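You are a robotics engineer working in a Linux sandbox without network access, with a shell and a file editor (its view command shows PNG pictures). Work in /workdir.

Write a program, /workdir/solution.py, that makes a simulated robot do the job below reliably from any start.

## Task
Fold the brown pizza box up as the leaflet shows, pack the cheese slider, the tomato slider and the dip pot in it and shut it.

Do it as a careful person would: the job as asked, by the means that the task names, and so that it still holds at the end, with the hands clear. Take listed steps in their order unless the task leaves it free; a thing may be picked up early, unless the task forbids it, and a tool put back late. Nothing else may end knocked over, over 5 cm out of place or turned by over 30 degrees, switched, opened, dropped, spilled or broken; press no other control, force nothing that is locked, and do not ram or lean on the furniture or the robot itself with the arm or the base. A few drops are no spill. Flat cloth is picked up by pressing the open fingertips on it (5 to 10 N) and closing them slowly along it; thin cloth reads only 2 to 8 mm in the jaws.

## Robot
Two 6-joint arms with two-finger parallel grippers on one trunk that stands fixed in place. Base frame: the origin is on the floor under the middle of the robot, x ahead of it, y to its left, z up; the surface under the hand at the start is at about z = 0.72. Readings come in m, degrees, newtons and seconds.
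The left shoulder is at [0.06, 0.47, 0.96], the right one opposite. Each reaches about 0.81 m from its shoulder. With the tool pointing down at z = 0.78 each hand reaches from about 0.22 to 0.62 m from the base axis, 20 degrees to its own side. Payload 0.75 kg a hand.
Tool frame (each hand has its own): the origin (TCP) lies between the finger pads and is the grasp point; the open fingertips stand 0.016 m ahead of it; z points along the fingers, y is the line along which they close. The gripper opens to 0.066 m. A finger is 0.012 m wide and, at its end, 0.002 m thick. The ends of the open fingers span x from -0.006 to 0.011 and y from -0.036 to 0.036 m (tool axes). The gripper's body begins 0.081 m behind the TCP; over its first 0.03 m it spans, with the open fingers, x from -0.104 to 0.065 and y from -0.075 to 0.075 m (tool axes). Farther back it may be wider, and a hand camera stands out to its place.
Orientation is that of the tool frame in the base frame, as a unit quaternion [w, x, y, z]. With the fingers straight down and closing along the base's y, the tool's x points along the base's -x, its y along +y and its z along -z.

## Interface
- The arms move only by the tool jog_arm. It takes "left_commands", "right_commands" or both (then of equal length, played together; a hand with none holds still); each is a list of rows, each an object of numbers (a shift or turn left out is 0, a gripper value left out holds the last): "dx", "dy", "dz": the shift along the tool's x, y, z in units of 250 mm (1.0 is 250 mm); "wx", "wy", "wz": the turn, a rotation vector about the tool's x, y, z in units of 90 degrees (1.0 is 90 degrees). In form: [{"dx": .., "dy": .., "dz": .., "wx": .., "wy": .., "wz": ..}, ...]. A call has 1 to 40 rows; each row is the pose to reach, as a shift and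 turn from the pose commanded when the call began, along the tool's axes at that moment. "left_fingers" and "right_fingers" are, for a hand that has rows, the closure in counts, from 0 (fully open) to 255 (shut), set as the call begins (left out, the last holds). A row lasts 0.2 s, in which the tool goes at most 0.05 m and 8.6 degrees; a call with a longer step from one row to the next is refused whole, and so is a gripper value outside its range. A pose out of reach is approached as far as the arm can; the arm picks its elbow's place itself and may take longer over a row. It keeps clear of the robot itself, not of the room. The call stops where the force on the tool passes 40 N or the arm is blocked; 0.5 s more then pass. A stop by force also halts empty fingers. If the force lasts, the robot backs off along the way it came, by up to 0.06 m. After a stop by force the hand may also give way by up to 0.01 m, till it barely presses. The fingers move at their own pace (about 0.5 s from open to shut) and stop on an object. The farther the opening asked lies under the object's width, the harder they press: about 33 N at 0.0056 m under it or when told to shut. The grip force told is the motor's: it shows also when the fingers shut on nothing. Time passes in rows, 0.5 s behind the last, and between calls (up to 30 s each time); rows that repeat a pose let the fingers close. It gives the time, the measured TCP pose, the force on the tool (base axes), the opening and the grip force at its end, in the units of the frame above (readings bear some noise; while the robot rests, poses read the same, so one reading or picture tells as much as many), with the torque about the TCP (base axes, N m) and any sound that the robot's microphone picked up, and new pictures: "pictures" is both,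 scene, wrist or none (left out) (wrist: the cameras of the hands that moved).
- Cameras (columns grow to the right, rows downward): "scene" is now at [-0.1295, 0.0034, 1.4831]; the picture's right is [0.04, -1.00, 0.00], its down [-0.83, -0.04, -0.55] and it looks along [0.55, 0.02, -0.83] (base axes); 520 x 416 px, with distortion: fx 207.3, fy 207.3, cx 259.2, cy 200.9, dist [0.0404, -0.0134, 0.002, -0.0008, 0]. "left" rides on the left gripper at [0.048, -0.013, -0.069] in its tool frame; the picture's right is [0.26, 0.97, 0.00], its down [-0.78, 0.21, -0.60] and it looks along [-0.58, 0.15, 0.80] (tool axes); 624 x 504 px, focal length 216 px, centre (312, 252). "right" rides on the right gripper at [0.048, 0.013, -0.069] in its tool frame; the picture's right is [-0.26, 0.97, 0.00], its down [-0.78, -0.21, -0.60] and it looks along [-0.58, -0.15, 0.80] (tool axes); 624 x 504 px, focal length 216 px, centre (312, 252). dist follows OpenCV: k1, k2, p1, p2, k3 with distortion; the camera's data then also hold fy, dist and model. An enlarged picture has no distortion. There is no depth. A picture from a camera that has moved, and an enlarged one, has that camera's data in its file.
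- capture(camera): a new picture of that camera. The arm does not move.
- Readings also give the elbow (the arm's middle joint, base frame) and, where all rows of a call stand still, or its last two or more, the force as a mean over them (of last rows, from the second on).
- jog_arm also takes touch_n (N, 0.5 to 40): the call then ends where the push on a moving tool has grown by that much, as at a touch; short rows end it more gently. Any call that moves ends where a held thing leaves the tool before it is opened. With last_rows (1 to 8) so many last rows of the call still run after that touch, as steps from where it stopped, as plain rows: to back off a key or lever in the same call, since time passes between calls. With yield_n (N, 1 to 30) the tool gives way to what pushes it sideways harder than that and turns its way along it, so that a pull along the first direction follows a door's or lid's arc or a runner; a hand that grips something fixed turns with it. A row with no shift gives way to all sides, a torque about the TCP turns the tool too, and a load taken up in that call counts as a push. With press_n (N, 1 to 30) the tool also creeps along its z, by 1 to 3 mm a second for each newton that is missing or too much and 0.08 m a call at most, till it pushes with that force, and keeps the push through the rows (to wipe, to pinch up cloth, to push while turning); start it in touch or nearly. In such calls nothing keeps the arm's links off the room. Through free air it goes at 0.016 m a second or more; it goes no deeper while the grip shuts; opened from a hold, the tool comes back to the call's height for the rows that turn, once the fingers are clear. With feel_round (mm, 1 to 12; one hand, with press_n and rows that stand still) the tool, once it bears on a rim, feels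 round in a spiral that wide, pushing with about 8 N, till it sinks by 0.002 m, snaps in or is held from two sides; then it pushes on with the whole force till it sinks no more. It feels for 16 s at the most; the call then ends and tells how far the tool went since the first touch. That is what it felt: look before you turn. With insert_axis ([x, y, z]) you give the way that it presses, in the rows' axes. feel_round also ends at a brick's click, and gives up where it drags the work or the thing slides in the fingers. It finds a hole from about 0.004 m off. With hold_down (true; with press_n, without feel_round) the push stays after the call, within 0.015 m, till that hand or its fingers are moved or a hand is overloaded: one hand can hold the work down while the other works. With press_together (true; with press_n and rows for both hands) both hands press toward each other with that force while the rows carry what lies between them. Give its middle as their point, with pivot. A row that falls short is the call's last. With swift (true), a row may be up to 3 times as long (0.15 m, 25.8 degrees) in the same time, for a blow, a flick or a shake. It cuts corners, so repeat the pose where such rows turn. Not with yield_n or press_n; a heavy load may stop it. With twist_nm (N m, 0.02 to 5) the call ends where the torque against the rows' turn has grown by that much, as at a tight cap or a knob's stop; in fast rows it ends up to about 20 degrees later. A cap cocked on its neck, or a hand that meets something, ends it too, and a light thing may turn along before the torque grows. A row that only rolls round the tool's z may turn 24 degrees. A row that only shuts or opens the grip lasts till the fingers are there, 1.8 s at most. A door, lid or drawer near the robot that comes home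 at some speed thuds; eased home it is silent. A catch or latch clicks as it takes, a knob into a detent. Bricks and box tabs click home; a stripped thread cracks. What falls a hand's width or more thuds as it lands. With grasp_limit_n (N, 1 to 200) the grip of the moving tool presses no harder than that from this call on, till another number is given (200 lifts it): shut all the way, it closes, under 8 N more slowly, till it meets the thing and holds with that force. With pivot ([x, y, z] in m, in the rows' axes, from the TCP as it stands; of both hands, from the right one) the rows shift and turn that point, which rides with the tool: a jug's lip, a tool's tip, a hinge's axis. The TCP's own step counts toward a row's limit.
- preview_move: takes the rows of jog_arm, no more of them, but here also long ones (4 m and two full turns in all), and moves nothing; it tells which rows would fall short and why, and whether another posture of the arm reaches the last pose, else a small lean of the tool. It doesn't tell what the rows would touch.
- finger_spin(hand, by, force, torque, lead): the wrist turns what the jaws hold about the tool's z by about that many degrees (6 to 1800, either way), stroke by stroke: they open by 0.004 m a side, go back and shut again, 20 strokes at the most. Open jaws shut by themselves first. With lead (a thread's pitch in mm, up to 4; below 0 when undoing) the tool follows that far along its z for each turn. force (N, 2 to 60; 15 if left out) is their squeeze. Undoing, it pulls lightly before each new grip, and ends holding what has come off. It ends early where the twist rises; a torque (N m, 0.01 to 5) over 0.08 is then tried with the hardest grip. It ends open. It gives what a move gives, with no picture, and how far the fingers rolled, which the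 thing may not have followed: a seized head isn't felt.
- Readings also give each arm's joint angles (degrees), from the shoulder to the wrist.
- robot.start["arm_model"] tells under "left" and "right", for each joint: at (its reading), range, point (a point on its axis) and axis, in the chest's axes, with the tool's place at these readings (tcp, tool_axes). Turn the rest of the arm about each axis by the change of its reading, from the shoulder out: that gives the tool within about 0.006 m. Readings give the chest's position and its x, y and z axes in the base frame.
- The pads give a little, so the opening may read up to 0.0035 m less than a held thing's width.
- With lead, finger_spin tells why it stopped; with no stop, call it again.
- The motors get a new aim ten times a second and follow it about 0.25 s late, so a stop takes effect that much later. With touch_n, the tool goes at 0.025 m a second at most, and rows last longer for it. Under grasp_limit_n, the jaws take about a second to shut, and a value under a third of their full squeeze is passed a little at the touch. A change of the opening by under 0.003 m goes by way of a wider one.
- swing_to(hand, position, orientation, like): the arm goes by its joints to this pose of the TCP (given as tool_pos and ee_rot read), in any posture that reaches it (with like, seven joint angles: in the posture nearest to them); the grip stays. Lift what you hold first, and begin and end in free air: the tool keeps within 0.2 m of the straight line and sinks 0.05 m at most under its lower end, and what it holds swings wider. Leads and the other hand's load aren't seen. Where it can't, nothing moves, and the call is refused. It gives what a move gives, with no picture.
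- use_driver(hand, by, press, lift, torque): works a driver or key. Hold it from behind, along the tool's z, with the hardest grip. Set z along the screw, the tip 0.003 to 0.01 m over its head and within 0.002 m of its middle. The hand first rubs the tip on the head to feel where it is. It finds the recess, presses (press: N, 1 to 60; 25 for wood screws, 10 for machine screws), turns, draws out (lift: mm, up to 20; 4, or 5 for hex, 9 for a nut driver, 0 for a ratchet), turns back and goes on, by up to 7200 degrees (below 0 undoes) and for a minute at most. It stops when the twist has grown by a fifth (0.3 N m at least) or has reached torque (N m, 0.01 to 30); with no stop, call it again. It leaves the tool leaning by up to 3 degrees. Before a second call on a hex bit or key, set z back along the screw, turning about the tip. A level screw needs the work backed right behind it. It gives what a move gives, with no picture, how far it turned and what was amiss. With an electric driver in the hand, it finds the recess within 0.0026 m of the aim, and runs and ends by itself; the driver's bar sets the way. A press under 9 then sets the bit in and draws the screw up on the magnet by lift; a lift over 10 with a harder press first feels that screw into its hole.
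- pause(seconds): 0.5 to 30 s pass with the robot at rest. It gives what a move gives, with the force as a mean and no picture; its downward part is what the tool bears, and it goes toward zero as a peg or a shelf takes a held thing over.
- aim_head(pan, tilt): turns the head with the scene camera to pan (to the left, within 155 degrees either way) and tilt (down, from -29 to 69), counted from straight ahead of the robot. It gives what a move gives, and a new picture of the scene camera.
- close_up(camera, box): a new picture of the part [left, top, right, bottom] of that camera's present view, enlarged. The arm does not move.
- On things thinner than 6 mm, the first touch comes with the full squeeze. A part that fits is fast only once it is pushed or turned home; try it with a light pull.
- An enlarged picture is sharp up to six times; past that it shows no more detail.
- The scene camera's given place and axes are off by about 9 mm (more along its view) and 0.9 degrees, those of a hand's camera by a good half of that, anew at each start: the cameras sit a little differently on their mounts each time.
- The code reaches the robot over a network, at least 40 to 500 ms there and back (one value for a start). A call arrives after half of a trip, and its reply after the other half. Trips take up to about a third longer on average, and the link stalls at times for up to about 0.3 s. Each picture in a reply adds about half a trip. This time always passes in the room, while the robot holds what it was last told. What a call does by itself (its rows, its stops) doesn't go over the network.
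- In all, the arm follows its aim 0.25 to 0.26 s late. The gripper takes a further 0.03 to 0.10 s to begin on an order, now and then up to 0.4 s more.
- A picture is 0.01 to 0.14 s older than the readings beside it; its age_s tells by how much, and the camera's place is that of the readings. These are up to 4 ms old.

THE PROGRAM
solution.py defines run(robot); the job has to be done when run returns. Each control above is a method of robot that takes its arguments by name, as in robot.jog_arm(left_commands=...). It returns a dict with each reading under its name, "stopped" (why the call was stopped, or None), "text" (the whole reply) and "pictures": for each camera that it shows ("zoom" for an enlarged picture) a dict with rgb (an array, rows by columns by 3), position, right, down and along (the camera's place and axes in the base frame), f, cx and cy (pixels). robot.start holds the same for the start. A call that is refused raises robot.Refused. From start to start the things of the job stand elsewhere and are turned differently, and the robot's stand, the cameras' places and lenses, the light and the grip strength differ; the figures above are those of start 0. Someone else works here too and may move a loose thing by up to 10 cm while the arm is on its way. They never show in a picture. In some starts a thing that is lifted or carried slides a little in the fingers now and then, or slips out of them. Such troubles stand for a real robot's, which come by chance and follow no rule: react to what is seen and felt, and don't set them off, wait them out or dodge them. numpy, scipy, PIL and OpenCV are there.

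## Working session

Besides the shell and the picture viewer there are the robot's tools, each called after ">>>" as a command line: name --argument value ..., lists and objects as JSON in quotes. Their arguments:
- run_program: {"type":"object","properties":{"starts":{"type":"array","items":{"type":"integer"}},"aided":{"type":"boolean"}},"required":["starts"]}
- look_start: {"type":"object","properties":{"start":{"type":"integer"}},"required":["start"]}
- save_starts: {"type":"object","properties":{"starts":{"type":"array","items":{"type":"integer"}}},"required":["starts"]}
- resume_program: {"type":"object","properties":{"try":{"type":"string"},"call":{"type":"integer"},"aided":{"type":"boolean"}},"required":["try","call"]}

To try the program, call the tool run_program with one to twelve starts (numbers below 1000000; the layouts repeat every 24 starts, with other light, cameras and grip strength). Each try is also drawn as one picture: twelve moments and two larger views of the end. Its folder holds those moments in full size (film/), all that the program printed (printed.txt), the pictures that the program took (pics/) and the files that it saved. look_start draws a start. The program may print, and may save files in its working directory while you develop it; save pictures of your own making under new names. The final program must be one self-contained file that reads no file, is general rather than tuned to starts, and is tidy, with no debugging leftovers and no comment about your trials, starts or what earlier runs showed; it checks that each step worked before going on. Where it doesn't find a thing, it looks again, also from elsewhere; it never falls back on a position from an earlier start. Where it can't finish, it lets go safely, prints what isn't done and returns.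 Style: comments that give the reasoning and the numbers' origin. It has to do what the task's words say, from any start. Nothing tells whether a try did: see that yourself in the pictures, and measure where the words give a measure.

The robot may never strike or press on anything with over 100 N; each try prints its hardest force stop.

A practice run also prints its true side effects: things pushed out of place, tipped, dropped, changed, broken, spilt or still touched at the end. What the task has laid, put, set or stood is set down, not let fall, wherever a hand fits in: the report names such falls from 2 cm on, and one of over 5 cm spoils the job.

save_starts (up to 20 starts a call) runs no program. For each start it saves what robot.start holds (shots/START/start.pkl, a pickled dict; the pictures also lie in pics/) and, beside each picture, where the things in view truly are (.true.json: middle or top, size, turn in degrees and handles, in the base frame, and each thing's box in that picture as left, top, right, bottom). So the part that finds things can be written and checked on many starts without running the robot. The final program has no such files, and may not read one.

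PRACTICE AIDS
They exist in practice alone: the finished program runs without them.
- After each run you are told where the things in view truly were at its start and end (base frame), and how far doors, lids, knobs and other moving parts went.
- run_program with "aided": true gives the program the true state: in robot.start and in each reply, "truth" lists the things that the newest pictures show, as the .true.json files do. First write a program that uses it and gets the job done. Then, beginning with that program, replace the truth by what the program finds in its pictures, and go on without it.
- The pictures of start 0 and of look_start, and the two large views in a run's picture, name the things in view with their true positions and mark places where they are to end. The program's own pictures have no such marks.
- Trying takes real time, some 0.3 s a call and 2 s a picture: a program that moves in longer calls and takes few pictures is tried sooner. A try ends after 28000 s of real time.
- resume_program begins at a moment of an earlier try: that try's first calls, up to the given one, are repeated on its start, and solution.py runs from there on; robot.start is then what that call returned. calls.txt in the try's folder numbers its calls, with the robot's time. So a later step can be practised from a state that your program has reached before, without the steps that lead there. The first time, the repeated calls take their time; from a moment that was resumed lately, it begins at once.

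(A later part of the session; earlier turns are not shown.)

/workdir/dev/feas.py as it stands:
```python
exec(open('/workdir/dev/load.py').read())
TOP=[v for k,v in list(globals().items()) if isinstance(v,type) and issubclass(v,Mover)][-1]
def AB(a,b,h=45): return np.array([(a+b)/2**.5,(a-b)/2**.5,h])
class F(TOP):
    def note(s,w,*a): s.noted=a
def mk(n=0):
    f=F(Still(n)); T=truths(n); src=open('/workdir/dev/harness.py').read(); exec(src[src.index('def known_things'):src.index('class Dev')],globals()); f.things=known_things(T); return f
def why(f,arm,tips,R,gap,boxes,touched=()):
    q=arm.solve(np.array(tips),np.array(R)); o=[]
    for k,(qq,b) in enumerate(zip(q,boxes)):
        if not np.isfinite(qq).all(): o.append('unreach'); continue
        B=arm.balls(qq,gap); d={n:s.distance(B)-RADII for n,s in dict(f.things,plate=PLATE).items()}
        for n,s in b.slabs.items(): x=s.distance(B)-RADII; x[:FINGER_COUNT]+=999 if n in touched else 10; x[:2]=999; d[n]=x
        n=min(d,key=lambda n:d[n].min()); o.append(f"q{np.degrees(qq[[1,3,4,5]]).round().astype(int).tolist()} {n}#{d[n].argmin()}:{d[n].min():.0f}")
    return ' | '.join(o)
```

```bash
cd /workdir; for s in 72 73 75 79 80 98 107 116 118; do echo == $s; sed -n '/STEP fold the back wall/,$p' runs/057_start$s/log.txt | grep "miss\|BAD\|survey\|spot\|carry\|heard\|stopped" | grep -v "click" | sed 's/Trouble on the way to//' | cut -c1-150 | awk '/survey/{last=$0; next} {print} END{print last}' | sed 's/^[0-9]* *//; s/ slider//' | paste -sd';' | cut -c1-900; done; grep -h "BAD" runs/057_start*/log.txt | sed 's/.*| err//' | cut -c1-70 | paste -sd';'; cat runs/057_start116/log.txt | sed -n '/STEP fold the back ear+/,/STEP fold the front ear+/p' | grep -v " tip " | cut -c1-200
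```

```text
== 72
miss  fold the wing-: the edge slipped off the finger;miss  fold the wing+: the edge slipped off the finger;L BAD [0.81] [523 -7 45] l W+=17 | err [-0.5 -0.3 -0.1] BW+3 L-5 FE+-4 W+-12 S--3;carry cheese right 8 12 lean 35 slot [18 50 30];spot cheese [-5 3];carry tomato left 24 19 lean 32 slot [-42 0 30];spot tomato [-6 4];carry dip pot right 17 17 lean 32 slot [18 -50 30];spot dip pot [-4 4];L BAD [0.73] [365 -112 68] b F=86 L=94 | err [-1.2 -0.6  0.3] L-3 F+12 FE+-4 S-+3;survey ['[-3 -1]', '[-3 -0]', '[-2 -1]'] ['[18 47]', '[-43 -1]', '[17 -49]'] tray ('[-4 -0]', 1)
== 73
L BAD [0.72, 0.1, 0.23, 0.1] [367 -98 70] b  | err [ 0.  -0.4 -0.2] S+-3 W+-9;carry cheese left 16 17 lean 35 slot [-42 -25 30];spot cheese [-5 -0];carry tomato right 19 21 lean 24 slot [38 -25 30];spot tomato [-4 1];carry dip pot left 25 21 lean 7 slot [-2 50 30];spot dip pot [-6 0];L BAD [0.9] [364 -97 67] b BW=88 F=87 L=93 | err [ 0.9 -1.3  0.2] F-15 S-+5;survey ['[-1 -1]', '[-2 -0]', '[-5 -9]'] ['[-39 -28]', '[38 -26]', '[-8 48]'] tray ('[-4 -0]', 0)
== 75
L BAD [0.81] [514 -8 46] l W-=93 | err [-3.3  1.4 -0.2] W--15;L BAD [0.76] [517 -8 47] l BW=32 F=13 W+=74 | err [-2.2  0.7 -0. ] W++9;carry cheese left 26 14 lean 14 slot [-22 50 30];spot cheese [-5 -0];carry tomato left 30 19 lean 7 slot [38 25 30];spot tomato [-4 -0];carry dip pot left 15 14 lean 38 slot [-22 -50 30];spot dip pot [-4 -1];L BAD [0.86] [367 -95 70] b dz 25 F=87 L=93 | err [-1.7 -6.5  0.1] L-9 F-11 S-+4;L BAD [0.86] [368 -92 69] b BW=88 IW=92 WT=87 | err [ 0.3 -0.3  0.3] F-25 S+-3 S-+4;survey ['[-1 -1]', '[-2 0]', '[-1 10]'] ['[-19 41]', '[39 18]', '[-7 -51]'] tray ('[-6 -0]', 1)
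== 79
carry cheese left 26 17 lean 7 slot [38 25 30];spot cheese [-0 -2];carry tomato left 23 14 lean 35 slot [-42 0 30];spot tomato [-1 -1];carry dip pot right 22 25 lean 18 slot [18 -50 30];spot dip pot [0 -0];L BAD [0.84] [343 -120 71] b F=87 L=93 | err [ 2.1 -0.7  0.4] F-15 S++5 S-+5;survey ['[-0 0]', '[-1 0]', '[4 7]'] ['[40 24]', '[-41 -3]', '[27 -51]'] tray ('[0 -3]', -1)
== 80
miss  fold the wing+: the edge slipped off the finger;carry cheese left 3 16 lean 46 slot [-42 -50 30];spot cheese [1 -3];carry tomato left 19 -3 lean 32 slot [38 -25 30];spot tomato [-1 -2];carry dip pot left 16 -15 lean 46 slot [-22 25 30];spot dip pot [1 -3];L BAD [0.85] [368 -100 69] b BW=88 F=87 L=93 | err [-1.   0.8  0.2] F-15;survey ['[-2 -0]', '[-2 1]', '[-4 -8]'] ['[-37 -48]', '[39 -26]', '[-29 26]'] tray ('[-5 -1]', 0)
== 98
carry cheese left 20 19 lean 28 slot [-42 -0 30];spot cheese [-5 1];carry tomato left 27 3 lean 21 slot [38 -25 30];spot tomato [-5 0];carry dip pot left 17 -16 lean 42 slot [18 50 30];spot dip pot [-1 -0];L BAD [0.84] [358 -105 69] b dz 24 F=87 L=92 | err [-0.9 -6.6  0. ] L-8 F-11 S+-4 S-+5;survey ['[-0 2]', '[-1 0]', '[-9 -1]'] ['[-39 -6]', '[38 -28]', '[15 55]'] tray ('[-4 0]', 0)
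== 107
carry cheese left 20 17 lean 18 slot [-2 50 30];spot cheese [-0 -3];carry tomato left 24 19 lean 35 slot [-42 -25 30];spot tomato [-5 1];carry dip pot right 18 18 lean 28 slot [38 -25 30];spot dip pot [-2 0];L BAD [0.84] [355 -100 72] b BW=89 F=90 IW=96 L=90 WT=84 | err [ 3.1 -2.  -0. ] F-14 W++3 S-+5;survey ['[2 -2]', '[-0 -0]', '[-0 7]'] ['[-3 47]', '[-41 -28]', '[47 -25]'] tray ('[0 2]', 1)
== 116
carry cheese left 4 6 lean 35 slot [18 25 30];spot cheese [-1 -2];| stopped in row 12 (left hand): the held thing left the tool; the commanded pose is now the measured one;miss  pack the cheese: stopped in row 12 (left hand): the held thing left the tool; the commanded pose is now the measured one;carry cheese left 4 8 lean 35 slot [-2 -50 30];spot cheese [-1 -1];carry tomato left 15 0 lean 38 slot [18 25 30];spot tomato [-1 -2];carry dip pot right 13 14 lean 21 slot [-42 -0 30];spot dip pot [-2 0];L BAD [0.84] [358 -105 69] b BW=90 F=89 L=91 | err [0.1 0.3 0.1] F+11;survey ['[-1 -1]', '[-1 -0]', '[-1 -1]'] ['[2 -55]', '[15 24]', '[-47 -1]'] tray ('[-1 0]', 0)
== 118
miss  fold the wing+: the edge slipped off the finger;carry cheese left 28 19 lean 7 slot [38 25 30];spot cheese [5 -5];carry tomato left 25 19 lean 31 slot [-42 -0 30];spot tomato [2 -5];carry dip pot right 18 22 lean 21 slot [18 -50 30];spot dip pot [2 -2];L BAD [0.86] [364 -95 70] b BW=88 F=88 L=92 | err [ 1.3 -1.9 -0. ] F-27 W++3;survey ['[-1 -2]', '[-1 -1]', '[-1 -11]'] ['[40 22]', '[-41 -6]', '[14 -42]'] tray ('[6 -7]', 0)
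 [ 3.1 -2.  -0. ] F-14 W++3 S-+5; [0.1 0.3 0.1] F+11; [ 0.7 -2.   0. ] BE++12; [ 0.5 -2.8  0.3] BE++12; [ 1.3 -1.9 -0. ] F-27 W++3; [-0.5 -0.3 -0.1] BW+3 L-5 FE+-4 W+-12 S--3; [-1.2 -0.6  0.3] L-3 F+12 FE+-4 S-+3; [ 1.6 -0.9 -0. ] BE++18; [ 1.6 -0.2 -0.1] BE++18 BE-+3; [ 0.  -0.4 -0.2] S+-3 W+-9; [ 0.9 -1.3  0.2] F-15 S-+5; [ 1.4 -0.5  0.2] S+-3 BE++13; [0.6 0.  0.1] S+-3 BE++13; [-3.3  1.4 -0.2] W--15; [-2.2  0.7 -0. ] W++9; [-1.7 -6.5  0.1] L-9 F-11 S-+4; [ 0.3 -0.3  0.3] F-25 S+-3 S-+4; [ 2.1 -0.7  0.4] F-15 S++5 S-+5; [-1.   0.8  0.2] F-15; [22.1 19.5  0. ] FW+38 S+-5 S-+3 top+31; [28.  25.4  0.1] FW+58 S+-4 FE+-4 S-+3 FE--4 top+30; [-0.7 -4.4 -0.3] FW+60 S+-4 FE+-4 FE--4 BE-+3 top+30; [-3.4 -7.4  0.1] FW+60 S+-3 FE+-4 BE++3 FE--4 BE-+7 top+30; [-1.  -1.9 -0.1] S+-3 BE++18; [-0.6 -0.8 -0.2] BE++18; [-1.  -2.8  0.2] S+-12; [0.3 0.  0.2] BE++16; [ 0.2 -0.   0.1] BE++14; [1.  0.  0.3] S+-3 BE++14; [ 1.2 -0.   0.2] S+-3 BE++13; [-0.9 -6.6  0. ] L-8 F-11 S+-4 S-+5
128 STEP fold the back ear+
128 hold 30 right
142    L [0.79] [389 -246 44] b  | err [ 0.9 -0.5  0.2] 
142 team apart 98: r 16 at [-127 111] z [10 -9] | l 16 at [178 68] z [-24 -56]
160    L [0.8] [390 -246 44] b BE+=86 | err [ 0.  -0.3  0.1] 
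160 team apart 88: r 31 at [-93 59] z [-0 -5] | l 19 at [178 82] z [-22 -45]
178    L [0.74] [390 -245 44] b BE+=88 | err [-0.5 -0.9 -0.1] 
178 STATE 178 t=392
178 STEP fold the front ear+
```

```bash
cd /workdir; sed -n '/STEP shut the lid/,$p' runs/057_start75/log.txt | cut -c1-150; cat /tmp/lk.py
```

```text
566 STEP shut the lid
566 team apart 28: r 26 at [-251 -0] z [-17 4] | l 18 at [90 86] z [-9 -56]
570    l tip [90 86 59] err [0 0 -1] ff [0 0 -16] F [-1 -1 10] gap 0.0 grip 25.6
575    r tip [64 -1 145] err [-2 -1 -8] ff [1 -0 -1] F [-8 2 -0] gap 66.0 grip 0.0
576    r tip [60 -1 123] err [-2 -1 -7] ff [1 0 -1] F [1 -0 3] gap 66.0 grip 0.1
577    r tip [51 -3 105] err [-2 -3 -6] ff [-0 -0 -1] F [0 1 2] gap 66.0 grip 0.0
578    r tip [43 -3 97] err [-5 -3 -6] ff [-2 -0 -1] F [-5 2 2] gap 62.2 grip 0.7
579    r tip [38 -3 93] err [-6 -3 -6] ff [-4 -0 -1] F [-4 2 1] gap 57.6 grip 0.9
580    r tip [35 -3 90] err [-8 -3 -6] ff [-5 0 -1] F [-4 2 1] gap 53.0 grip 1.2
581    r tip [40 -3 80] err [-7 -3 -7] ff [-6 -0 -1] F [-1 0 5] gap 54.1 grip 4.1
582    r tip [43 -3 72] err [-7 -3 -6] ff [-6 0 -1] F [9 -1 2] gap 56.3 grip 6.5
583    r tip [47 -4 71] err [-3 -4 -7] ff [0 0 -1] F [8 -3 -1] gap 66.0 grip 0.1
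585    r tip [56 -4 58] err [-4 -4 0] ff [0 0 -10] F [-7 3 17] gap 65.3 grip 0.1
587    r tip [56 -5 103] err [-4 -5 -7] ff [0 0 0] F [0 -0 -2] gap 66.0 grip 0.0
592    L BAD [0.86] [367 -95 70] b dz 25 F=87 L=93 | err [-1.7 -6.5  0.1] L-9 F-11 S-+4
592 team apart 45: r 30 at [102 -30] z [-17 -1] | l 16 at [90 80] z [-8 -61]
596    l tip [88 80 59] err [-2 0 -1] ff [0 0 -16] F [-0 -1 10] gap 0.0 grip 25.1
600    r tip [67 -31 150] err [1 -1 -2] ff [1 -0 -1] F [-7 2 -2] gap 66.0 grip 0.0
601    r tip [61 -33 124] err [-1 -3 -6] ff [1 -0 -1] F [5 -2 -1] gap 66.0 grip 0.0
602    r tip [51 -35 110] err [-2 -5 -2] ff [-0 0 -1] F [-0 0 1] gap 66.0 grip 0.2
603    r tip [42 -35 101] err [-6 -5 -2] ff [-2 0 -1] F [-8 3 0] gap 62.1 grip 0.1
604    r tip [36 -37 96] err [-9 -7 -3] ff [-4 0 -1] F [-6 2 0] gap 57.0 grip 0.0
605    r tip [32 -37 94] err [-10 -7 -2] ff [-5 -0 -1] F [-9 3 -0] gap 52.0 grip 0.0
606    r tip [40 -37 84] err [-7 -7 -4] ff [-6 0 -1] F [-2 1 2] gap 53.0 grip 0.0
607    r tip [40 -42 74] err [-10 -12 -4] ff [-6 -0 -1] F [8 -3 -2] gap 54.1 grip 0.0
608    r tip [45 -36 75] err [-5 -6 -3] ff [0 0 -1] F [2 -1 -3] gap 66.0 grip 0.1
610    r tip [56 -32 53] err [-4 -2 -5] ff [0 0 -10] F [-3 2 5] gap 65.6 grip 0.0
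612    r tip [59 -33 110] err [-1 -3 -0] ff [0 0 0] F [1 -0 -2] gap 66.0 grip 0.0
617    L BAD [0.86] [368 -92 69] b BW=88 IW=92 WT=87 | err [ 0.3 -0.3  0.3] F-25 S+-3 S-+4
617 STATE 617 t=1457
619 END t=1472 cpu 125
exec(open('/workdir/dev/shot.py').read())
run=sys.argv[1]; n=int(sys.argv[2]); panel=sys.argv[3].replace('_',' ')
w,S=shots(run)
g=[s for s in S if n-2<=s[2]['n']<=n]
views=[s[1] for s in g]; box=Box(*g[-1][2]['box'])
print([s[0] for s in g], {k:round(v) for k,v in box.angles.items() if v})
t=time.time(); b,share=w.locate(views,box,panel,30); print(share,b.place,{k:round(v) for k,v in b.angles.items() if abs(v)>3},time.time()-t)
ims=[cv2.resize(draw(v,wire(b),s=2),(800,640),interpolation=cv2.INTER_AREA) for v in views]
Image.fromarray(np.concatenate(ims,1)).save('/workdir/v/lk.png')
```

```bash
cd /workdir; cat dev/shot.py | head -40; UPTO=600 OMP_NUM_THREADS=1 python3 /tmp/lk.py 057_start75 592 lid
```

```text
exec(open('/workdir/dev/feas.py').read())
def shots(run,state=None):
    """list of (name, View, record) of a run, pictures matched to the harness' records in order"""
    run=(glob.glob(f'/workdir/runs/{run}') or glob.glob(f'/workdir/runs/{run}*'))[0]; S=pickle.load(open(run+'/shots.pkl','rb')); files=sorted(glob.glob(run+'/pics/*.png'),key=lambda f:int(f.split('/')[-1].split('_')[0]))
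    meta=[(f,json.load(open(f[:-4]+'.json'))) for f in files if os.path.exists(f[:-4]+'.json')]; w=F(Still(1)); out=[]; k=0
    st=sorted(glob.glob(run+'/state_*.pkl')) or [state]
    if st[0]:
        for a,d in zip(w.arms,pickle.load(open(st[0],'rb'))['arms']): a.mount=d['mount']
    for r in [r for r in S if r['n']<=int(os.environ.get('UPTO',9999))]:
        j=next((j for j in range(k,len(meta)) if np.allclose(meta[j][1]['position'],r['pic']['position'],atol=3e-4) and abs(meta[j][1]['f']-r['pic']['f'])<0.6 and np.allclose(meta[j][1]['along'],r['pic']['along'],atol=2e-3) and abs(meta[j][1]['cx']-r['pic']['cx'])<1),None)
        if j is None: continue
        k=j+1; w.errors=r['errors']
        for a,q,g in zip(w.arms,r['read'],r['gaps']): a.read,a.gap,a.offsets=q,g,w.arm_errors(a,w.errors)[:6]
        out.append((meta[j][0].split('/')[-1][:-4],w.view(dict(r['pic'],rgb=np.array(Image.open(meta[j][0]).convert('RGB'))),{'left':w.left,'right':w.right}.get(r['arm'])),r))
    return w,out
def draw(view,lines,out=None,s=2,col=(0,255,0),im=None):
    if im is None: im=cv2.resize(view.rgb.astype(np.uint8),None,fx=s,fy=s,interpolation=cv2.INTER_CUBIC)
    for L in lines:
        P=np.concatenate([np.linspace(a,b,20) for a,b in zip(L,L[1:])]); P=P[(P-view.eye)@view.R[:,2]>10]
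        if len(P): cv2.polylines(im,[np.clip((view.project(P)*s-.5)*8,-1e6,1e6).astype(np.int32)],False,col,1,cv2.LINE_AA,3)
    if out: Image.fromarray(im).save(out)
    return im
def wire(box): return [sl.world(np.c_[np.r_[sl.corners,sl.corners[:1]],np.full(len(sl.corners)+1,CARD)]) for sl in box.slabs.values()]
import os
['651_zoom', '652_left', '653_right'] {'front wall': 90, 'wall top': 75, 'inner wall': 104, 'back wall': 90, 'lid': 90, 'flap': 90, 'side+': 91, 'front ear+': 92, 'back ear+': 90, 'wing+': 97, 'side-': 90, 'front ear-': 91, 'back ear-': 89, 'wing-': 101}
0.8634751773049646 [ 365.6 -101.8   70.2] {'front wall': 90, 'wall top': 75, 'inner wall': 104, 'back wall': 96, 'lid': 83, 'flap': 76, 'side+': 89, 'front ear+': 92, 'back ear+': 92, 'wing+': 97, 'side-': 93, 'front ear-': 91, 'back ear-': 90, 'wing-': 101} 2.686886787414551
```

View /workdir/v/lk.png

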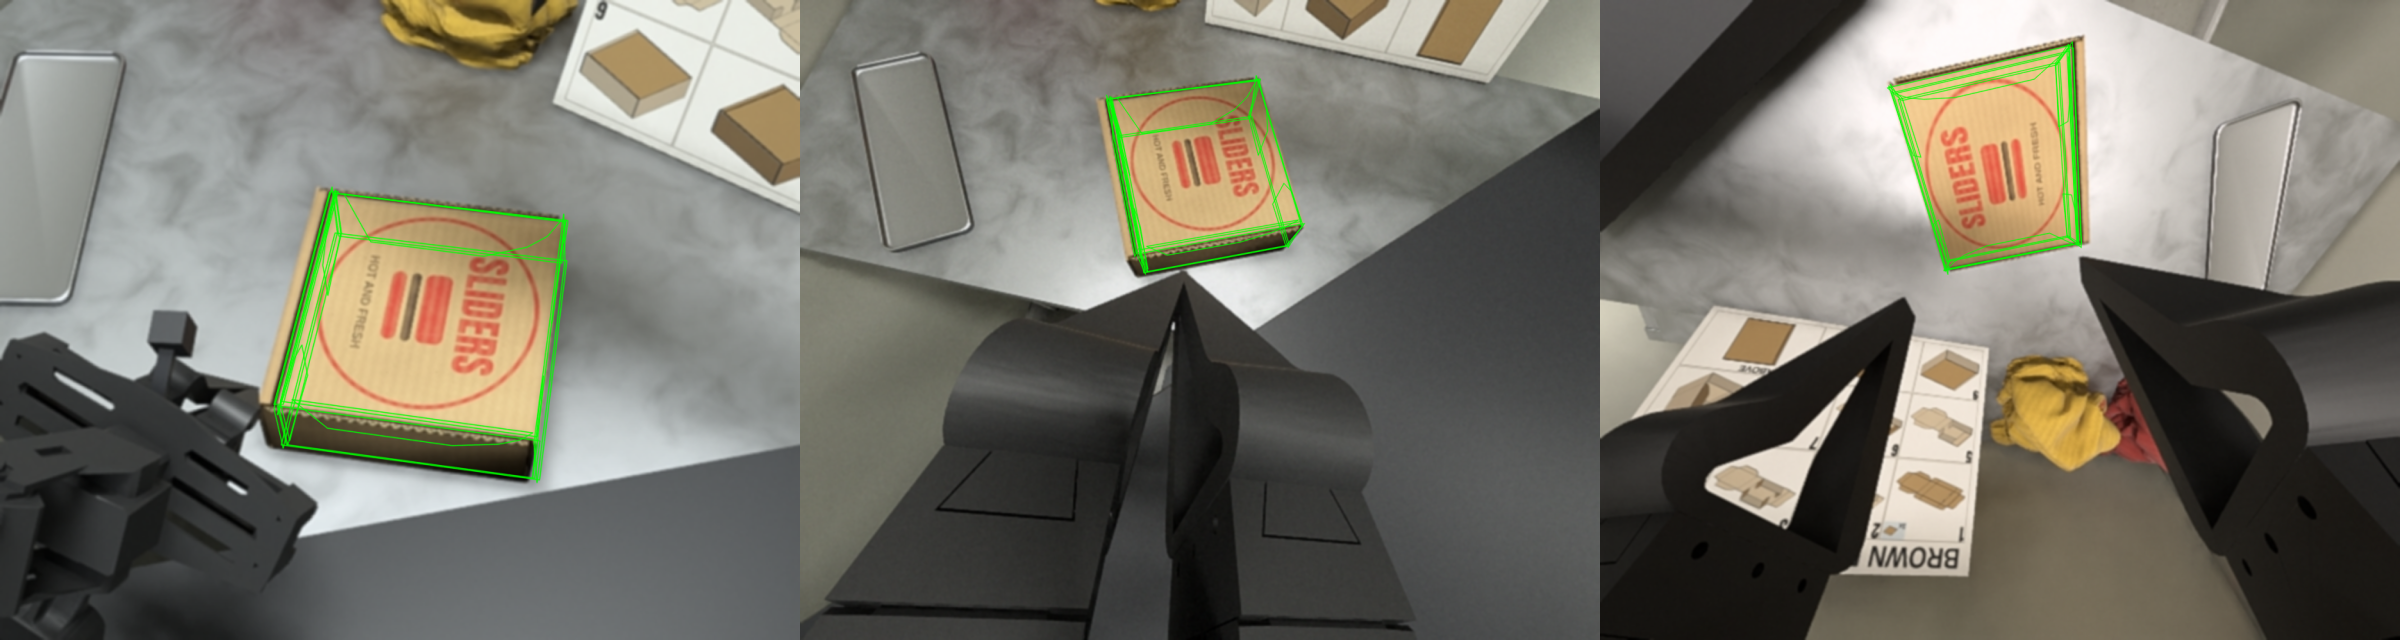

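```bash
cd /workdir; wc -l src/*.py; cat src/a_head.py src/b_box.py
```

```text
   125 src/a_head.py
   104 src/b_box.py
   146 src/c_arm.py
   264 src/d_motion.py
   536 src/e_vision.py
   690 src/f_fold.py
   230 src/g_pack.py
    16 src/z_run.py
  2111 total
"""Fold the pizza box as its leaflet shows, pack it and shut it.

The program keeps a model of the box: its place on the table and the angle of every crease. It first
calibrates both arms and all cameras on the flat blank. For each step it then slides the box to where the
hands have room, plans both hands' parts against the model, plays them, and fits the model to new pictures.
A step is tried again until those pictures (for the tabs, their clicks) show that it is done.

Lengths are in mm, forces in N; hinge angles and leans are in degrees, joint angles in radians.
"""
import heapq
import itertools
import re
from collections import namedtuple
from functools import cached_property

import cv2
import numpy as np
from scipy.ndimage import map_coordinates
from scipy.spatial.transform import Rotation

TABLE = 720.0
UP = np.array([0.0, 0.0, 1.0])
NO_FORCE = np.zeros(3)


class GiveUp(Exception):
    """A step cannot be finished."""


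class Miss(Exception):
    """One attempt at a step went wrong."""


# ---------------------------------------------------------------- geometry

def norm(v):
    return np.linalg.norm(v, axis=-1)


def unit(v):
    v = np.asarray(v, float)
    return v / norm(v)[..., None]


def cos(degrees):
    return np.cos(np.radians(degrees))


def sin(degrees):
    return np.sin(np.radians(degrees))


def rot(axis, angle):
    """Rotations about the x, y or z axis (0, 1, 2) by any array of angles."""
    R = np.zeros(np.shape(angle) + (3, 3))
    i, j = (axis + 1) % 3, (axis + 2) % 3
    R[..., axis, axis] = 1
    R[..., i, i] = R[..., j, j] = np.cos(angle)
    R[..., j, i] = np.sin(angle)
    R[..., i, j] = -np.sin(angle)
    return R


def turn(vector):
    return cv2.Rodrigues(np.asarray(vector, float))[0]


def about(axis, degrees):
    """Rotations about a unit vector by any array of angles."""
    K = np.cross(np.eye(3), axis)
    return np.eye(3) + np.multiply.outer(sin(degrees), K) + np.multiply.outer(1 - cos(degrees), K @ K)


def turn_vector(R):
    return Rotation.from_matrix(R).as_rotvec()


def frame(z, y):
    """Axes with this z, and with y as near to the given one as it can be."""
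    z = unit(z)
    y = unit(y - z * np.sum(y * z, axis=-1, keepdims=True))
    return np.stack([np.cross(y, z), y, z], axis=-1)


def polygon_sides(corners):
    """Outward normals and offsets of a convex polygon's sides."""
    run = np.roll(corners, -1, axis=0) - corners
    normals = unit(np.c_[run[:, 1], -run[:, 0]])
    normals *= np.sign(np.sum(normals * (corners - corners.mean(0)), axis=1))[:, None]
    return normals, np.sum(normals * corners, axis=1)


class Slab:
    """A convex polygon with a thickness, lying on the x-y plane of the axes R at t."""

    def __init__(self, corners, thickness, R=np.eye(3), t=np.zeros(3), sides=None):
        self.corners, self.thickness, self.R, self.t = np.asarray(corners, float), thickness, R, t
        self.normals, self.offsets = sides or polygon_sides(self.corners)

    def world(self, points):
        return np.asarray(points, float) @ self.R.T + self.t

    def distance(self, points, sideways=False):
        """Negative inside: how far it is to the nearest face, or to the nearest side."""
        p = (points - self.t) @ self.R
        aside = (p[..., :2] @ self.normals.T - self.offsets).max(-1)
        above = abs(p[..., 2] - self.thickness / 2) - self.thickness / 2
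        outside = np.hypot(np.maximum(aside, 0), np.maximum(above, 0))
        return np.where(outside > 0, outside, aside if sideways else np.maximum(aside, above))

    def range_along(self, eye, rays):
        """How far each ray from the eye goes before it enters the slab; inf for a miss."""
        normals = np.r_[np.c_[self.normals, 0 * self.offsets], [UP, -UP]]
        room = np.r_[self.offsets, self.thickness, 0] - normals @ ((eye - self.t) @ self.R)
        rate = rays @ self.R @ normals.T
        crossing = room / np.where(abs(rate) < 1e-9, 1e-9, rate)
        enters = np.where(rate <= -1e-9, crossing, 0).max(-1)
        leaves = np.where(rate > -1e-9, crossing, np.inf).min(-1)
        return np.where(enters < leaves, enters, np.inf)


def rectangle(x0, x1, y0, y1):
    return [(x0, y0), (x1, y0), (x1, y1), (x0, y1)]


# ---------------------------------------------------------------- the box
# The flat blank, measured in pictures of it: u runs from the middle of the base to the front wall,
# v to the left of that. A '+' or '-' in a panel's name is the sign of its v.

CARD = 3.0
Panel = namedtuple('Panel', 'parent hinge outward reach corners')


def mirrored(half):
    return half + [(u, -v) for u, v in reversed(half)]


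def make_panels():
    panels = {
        'base': Panel(None, None, None, 0, rectangle(-91.7, 91.5, -96.5, 96.5)),
        'front wall': Panel('base', (91.5, 0), (1, 0), 55.0, rectangle(91.5, 146.5, -98, 98)),
        'wall top': Panel('front wall', (146.5, 0), (1, 0), 6.8, rectangle(146.5, 153.3, -94, 94)),
        'inner wall': Panel('wall top', (153.3, 0), (1, 0), 51.5, rectangle(153.3, 204.8, -94, 94)),
        'back wall': Panel('base', (-91.7, 0), (-1, 0), 55.2, rectangle(-146.9, -91.7, -98, 98)),
        'lid': Panel('back wall', (-146.9, 0), (-1, 0), 172.9, rectangle(-319.8, -146.9, -92, 92)),
        'flap': Panel('lid', (-319.8, 0), (-1, 0), 47.2, mirrored([(-319.8, 88), (-367, 78)])),
    }
    for s, tag in ((1, '+'), (-1, '-')):
        panels['side' + tag] = Panel('base', (0, s * 96.5), (0, s), 55.2,
                                     rectangle(-88.2, 88.2, s * 96.5, s * 151.7))
        for e, end in ((1, 'front'), (-1, 'back')):
            ear = [(88.2, 99), (147, 99), (147, 140), (129, 150.2), (88.2, 150.2)]
            panels[f'{end} ear{tag}'] = Panel('side' + tag, (e * 88.2, s * 124.6), (e, 0), 58.8,
                                              [(e * u, s * v) for u, v in ear])
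        wing = [(-150, 92), (-158, 108), (-172, 121), (-204, 135.6), (-292, 135.6), (-312, 92)]
        panels['wing' + tag] = Panel('lid', (-248, s * 92), (0, s), 43.6, [(u, s * v) for u, v in wing])
    return panels


PANELS = make_panels()
SIDES = {name: polygon_sides(np.array(p.corners, float)) for name, p in PANELS.items()}
TUCKED = {'front wall': 90, 'wall top': 75, 'inner wall': 104}      # the finished front wall


class Crease(namedtuple('Crease', 'middle out up along')):
    """A crease in the room: its panel starts out along 'out' and folds toward 'up'."""

    def radial(self, angle):
        return self.out * cos(angle) + self.up * sin(angle)

    def normal(self, angle):
        return self.radial(angle + 90)

    def point(self, angle, radius, along=0.0):
        """A point on the panel's outer face."""
        return self.middle + self.radial(angle) * radius - self.normal(angle) * CARD / 2 + self.along * along


class Box:
    """Where the box is: x, y and heading of the blank, the panel that lies on the table, all hinge angles.

    While it is carried, 'tip' turns all of it nose down about the back wall's foot.
    """

    def __init__(self, place, ground='base', angles=None, tip=0.0):
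        self.place = np.array(place, float)
        self.ground = ground
        self.angles = dict.fromkeys(PANELS, 0.0) | (angles or {})
        flat = {'base': (np.eye(3), np.zeros(3))}
        for name, panel in PANELS.items():
            if panel.parent:
                hinge = np.r_[panel.hinge, CARD / 2]
                fold = turn(np.array([panel.outward[1], -panel.outward[0], 0]) * np.radians(self.angles[name]))
                R, t = flat[panel.parent]
                flat[name] = R @ fold, t + R @ (hinge - fold @ hinge)
        heading, foot = rot(2, np.radians(self.place[2])), np.r_[PANELS['back wall'].hinge, CARD / 2]
        tipped = heading @ rot(1, np.radians(tip))
        R0 = tipped @ flat[ground][0].T
        t0 = np.r_[self.place[:2], TABLE] + (heading - tipped) @ foot - R0 @ flat[ground][1]
        self.slabs = {name: Slab(PANELS[name].corners, CARD, R0 @ R, t0 + R0 @ t, SIDES[name])
                      for name, (R, t) in flat.items()}

    @property
    def tucked(self):
        return self.angles['inner wall'] == TUCKED['inner wall']

    def folded(self, angles):
        return Box(self.place, self.ground, self.angles | angles)

    def moved(self, place):
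        return Box(place, self.ground, self.angles)

    def at(self, u, v, height=CARD, panel=None):
        return self.slabs[panel or self.ground].world([u, v, height])

    def axes(self, panel=None):
        """The u, v and inward directions of a panel."""
        return self.slabs[panel or self.ground].R.T

    def crease(self, name):
        panel = PANELS[name]
        parent = self.slabs[panel.parent]
        out, up = parent.R[:, :2] @ panel.outward, parent.R[:, 2]
        return Crease(parent.world(np.r_[panel.hinge, CARD / 2]), out, up, np.cross(up, out))

    def solids(self, *but):
        return [slab for name, slab in self.slabs.items() if name not in but]
```

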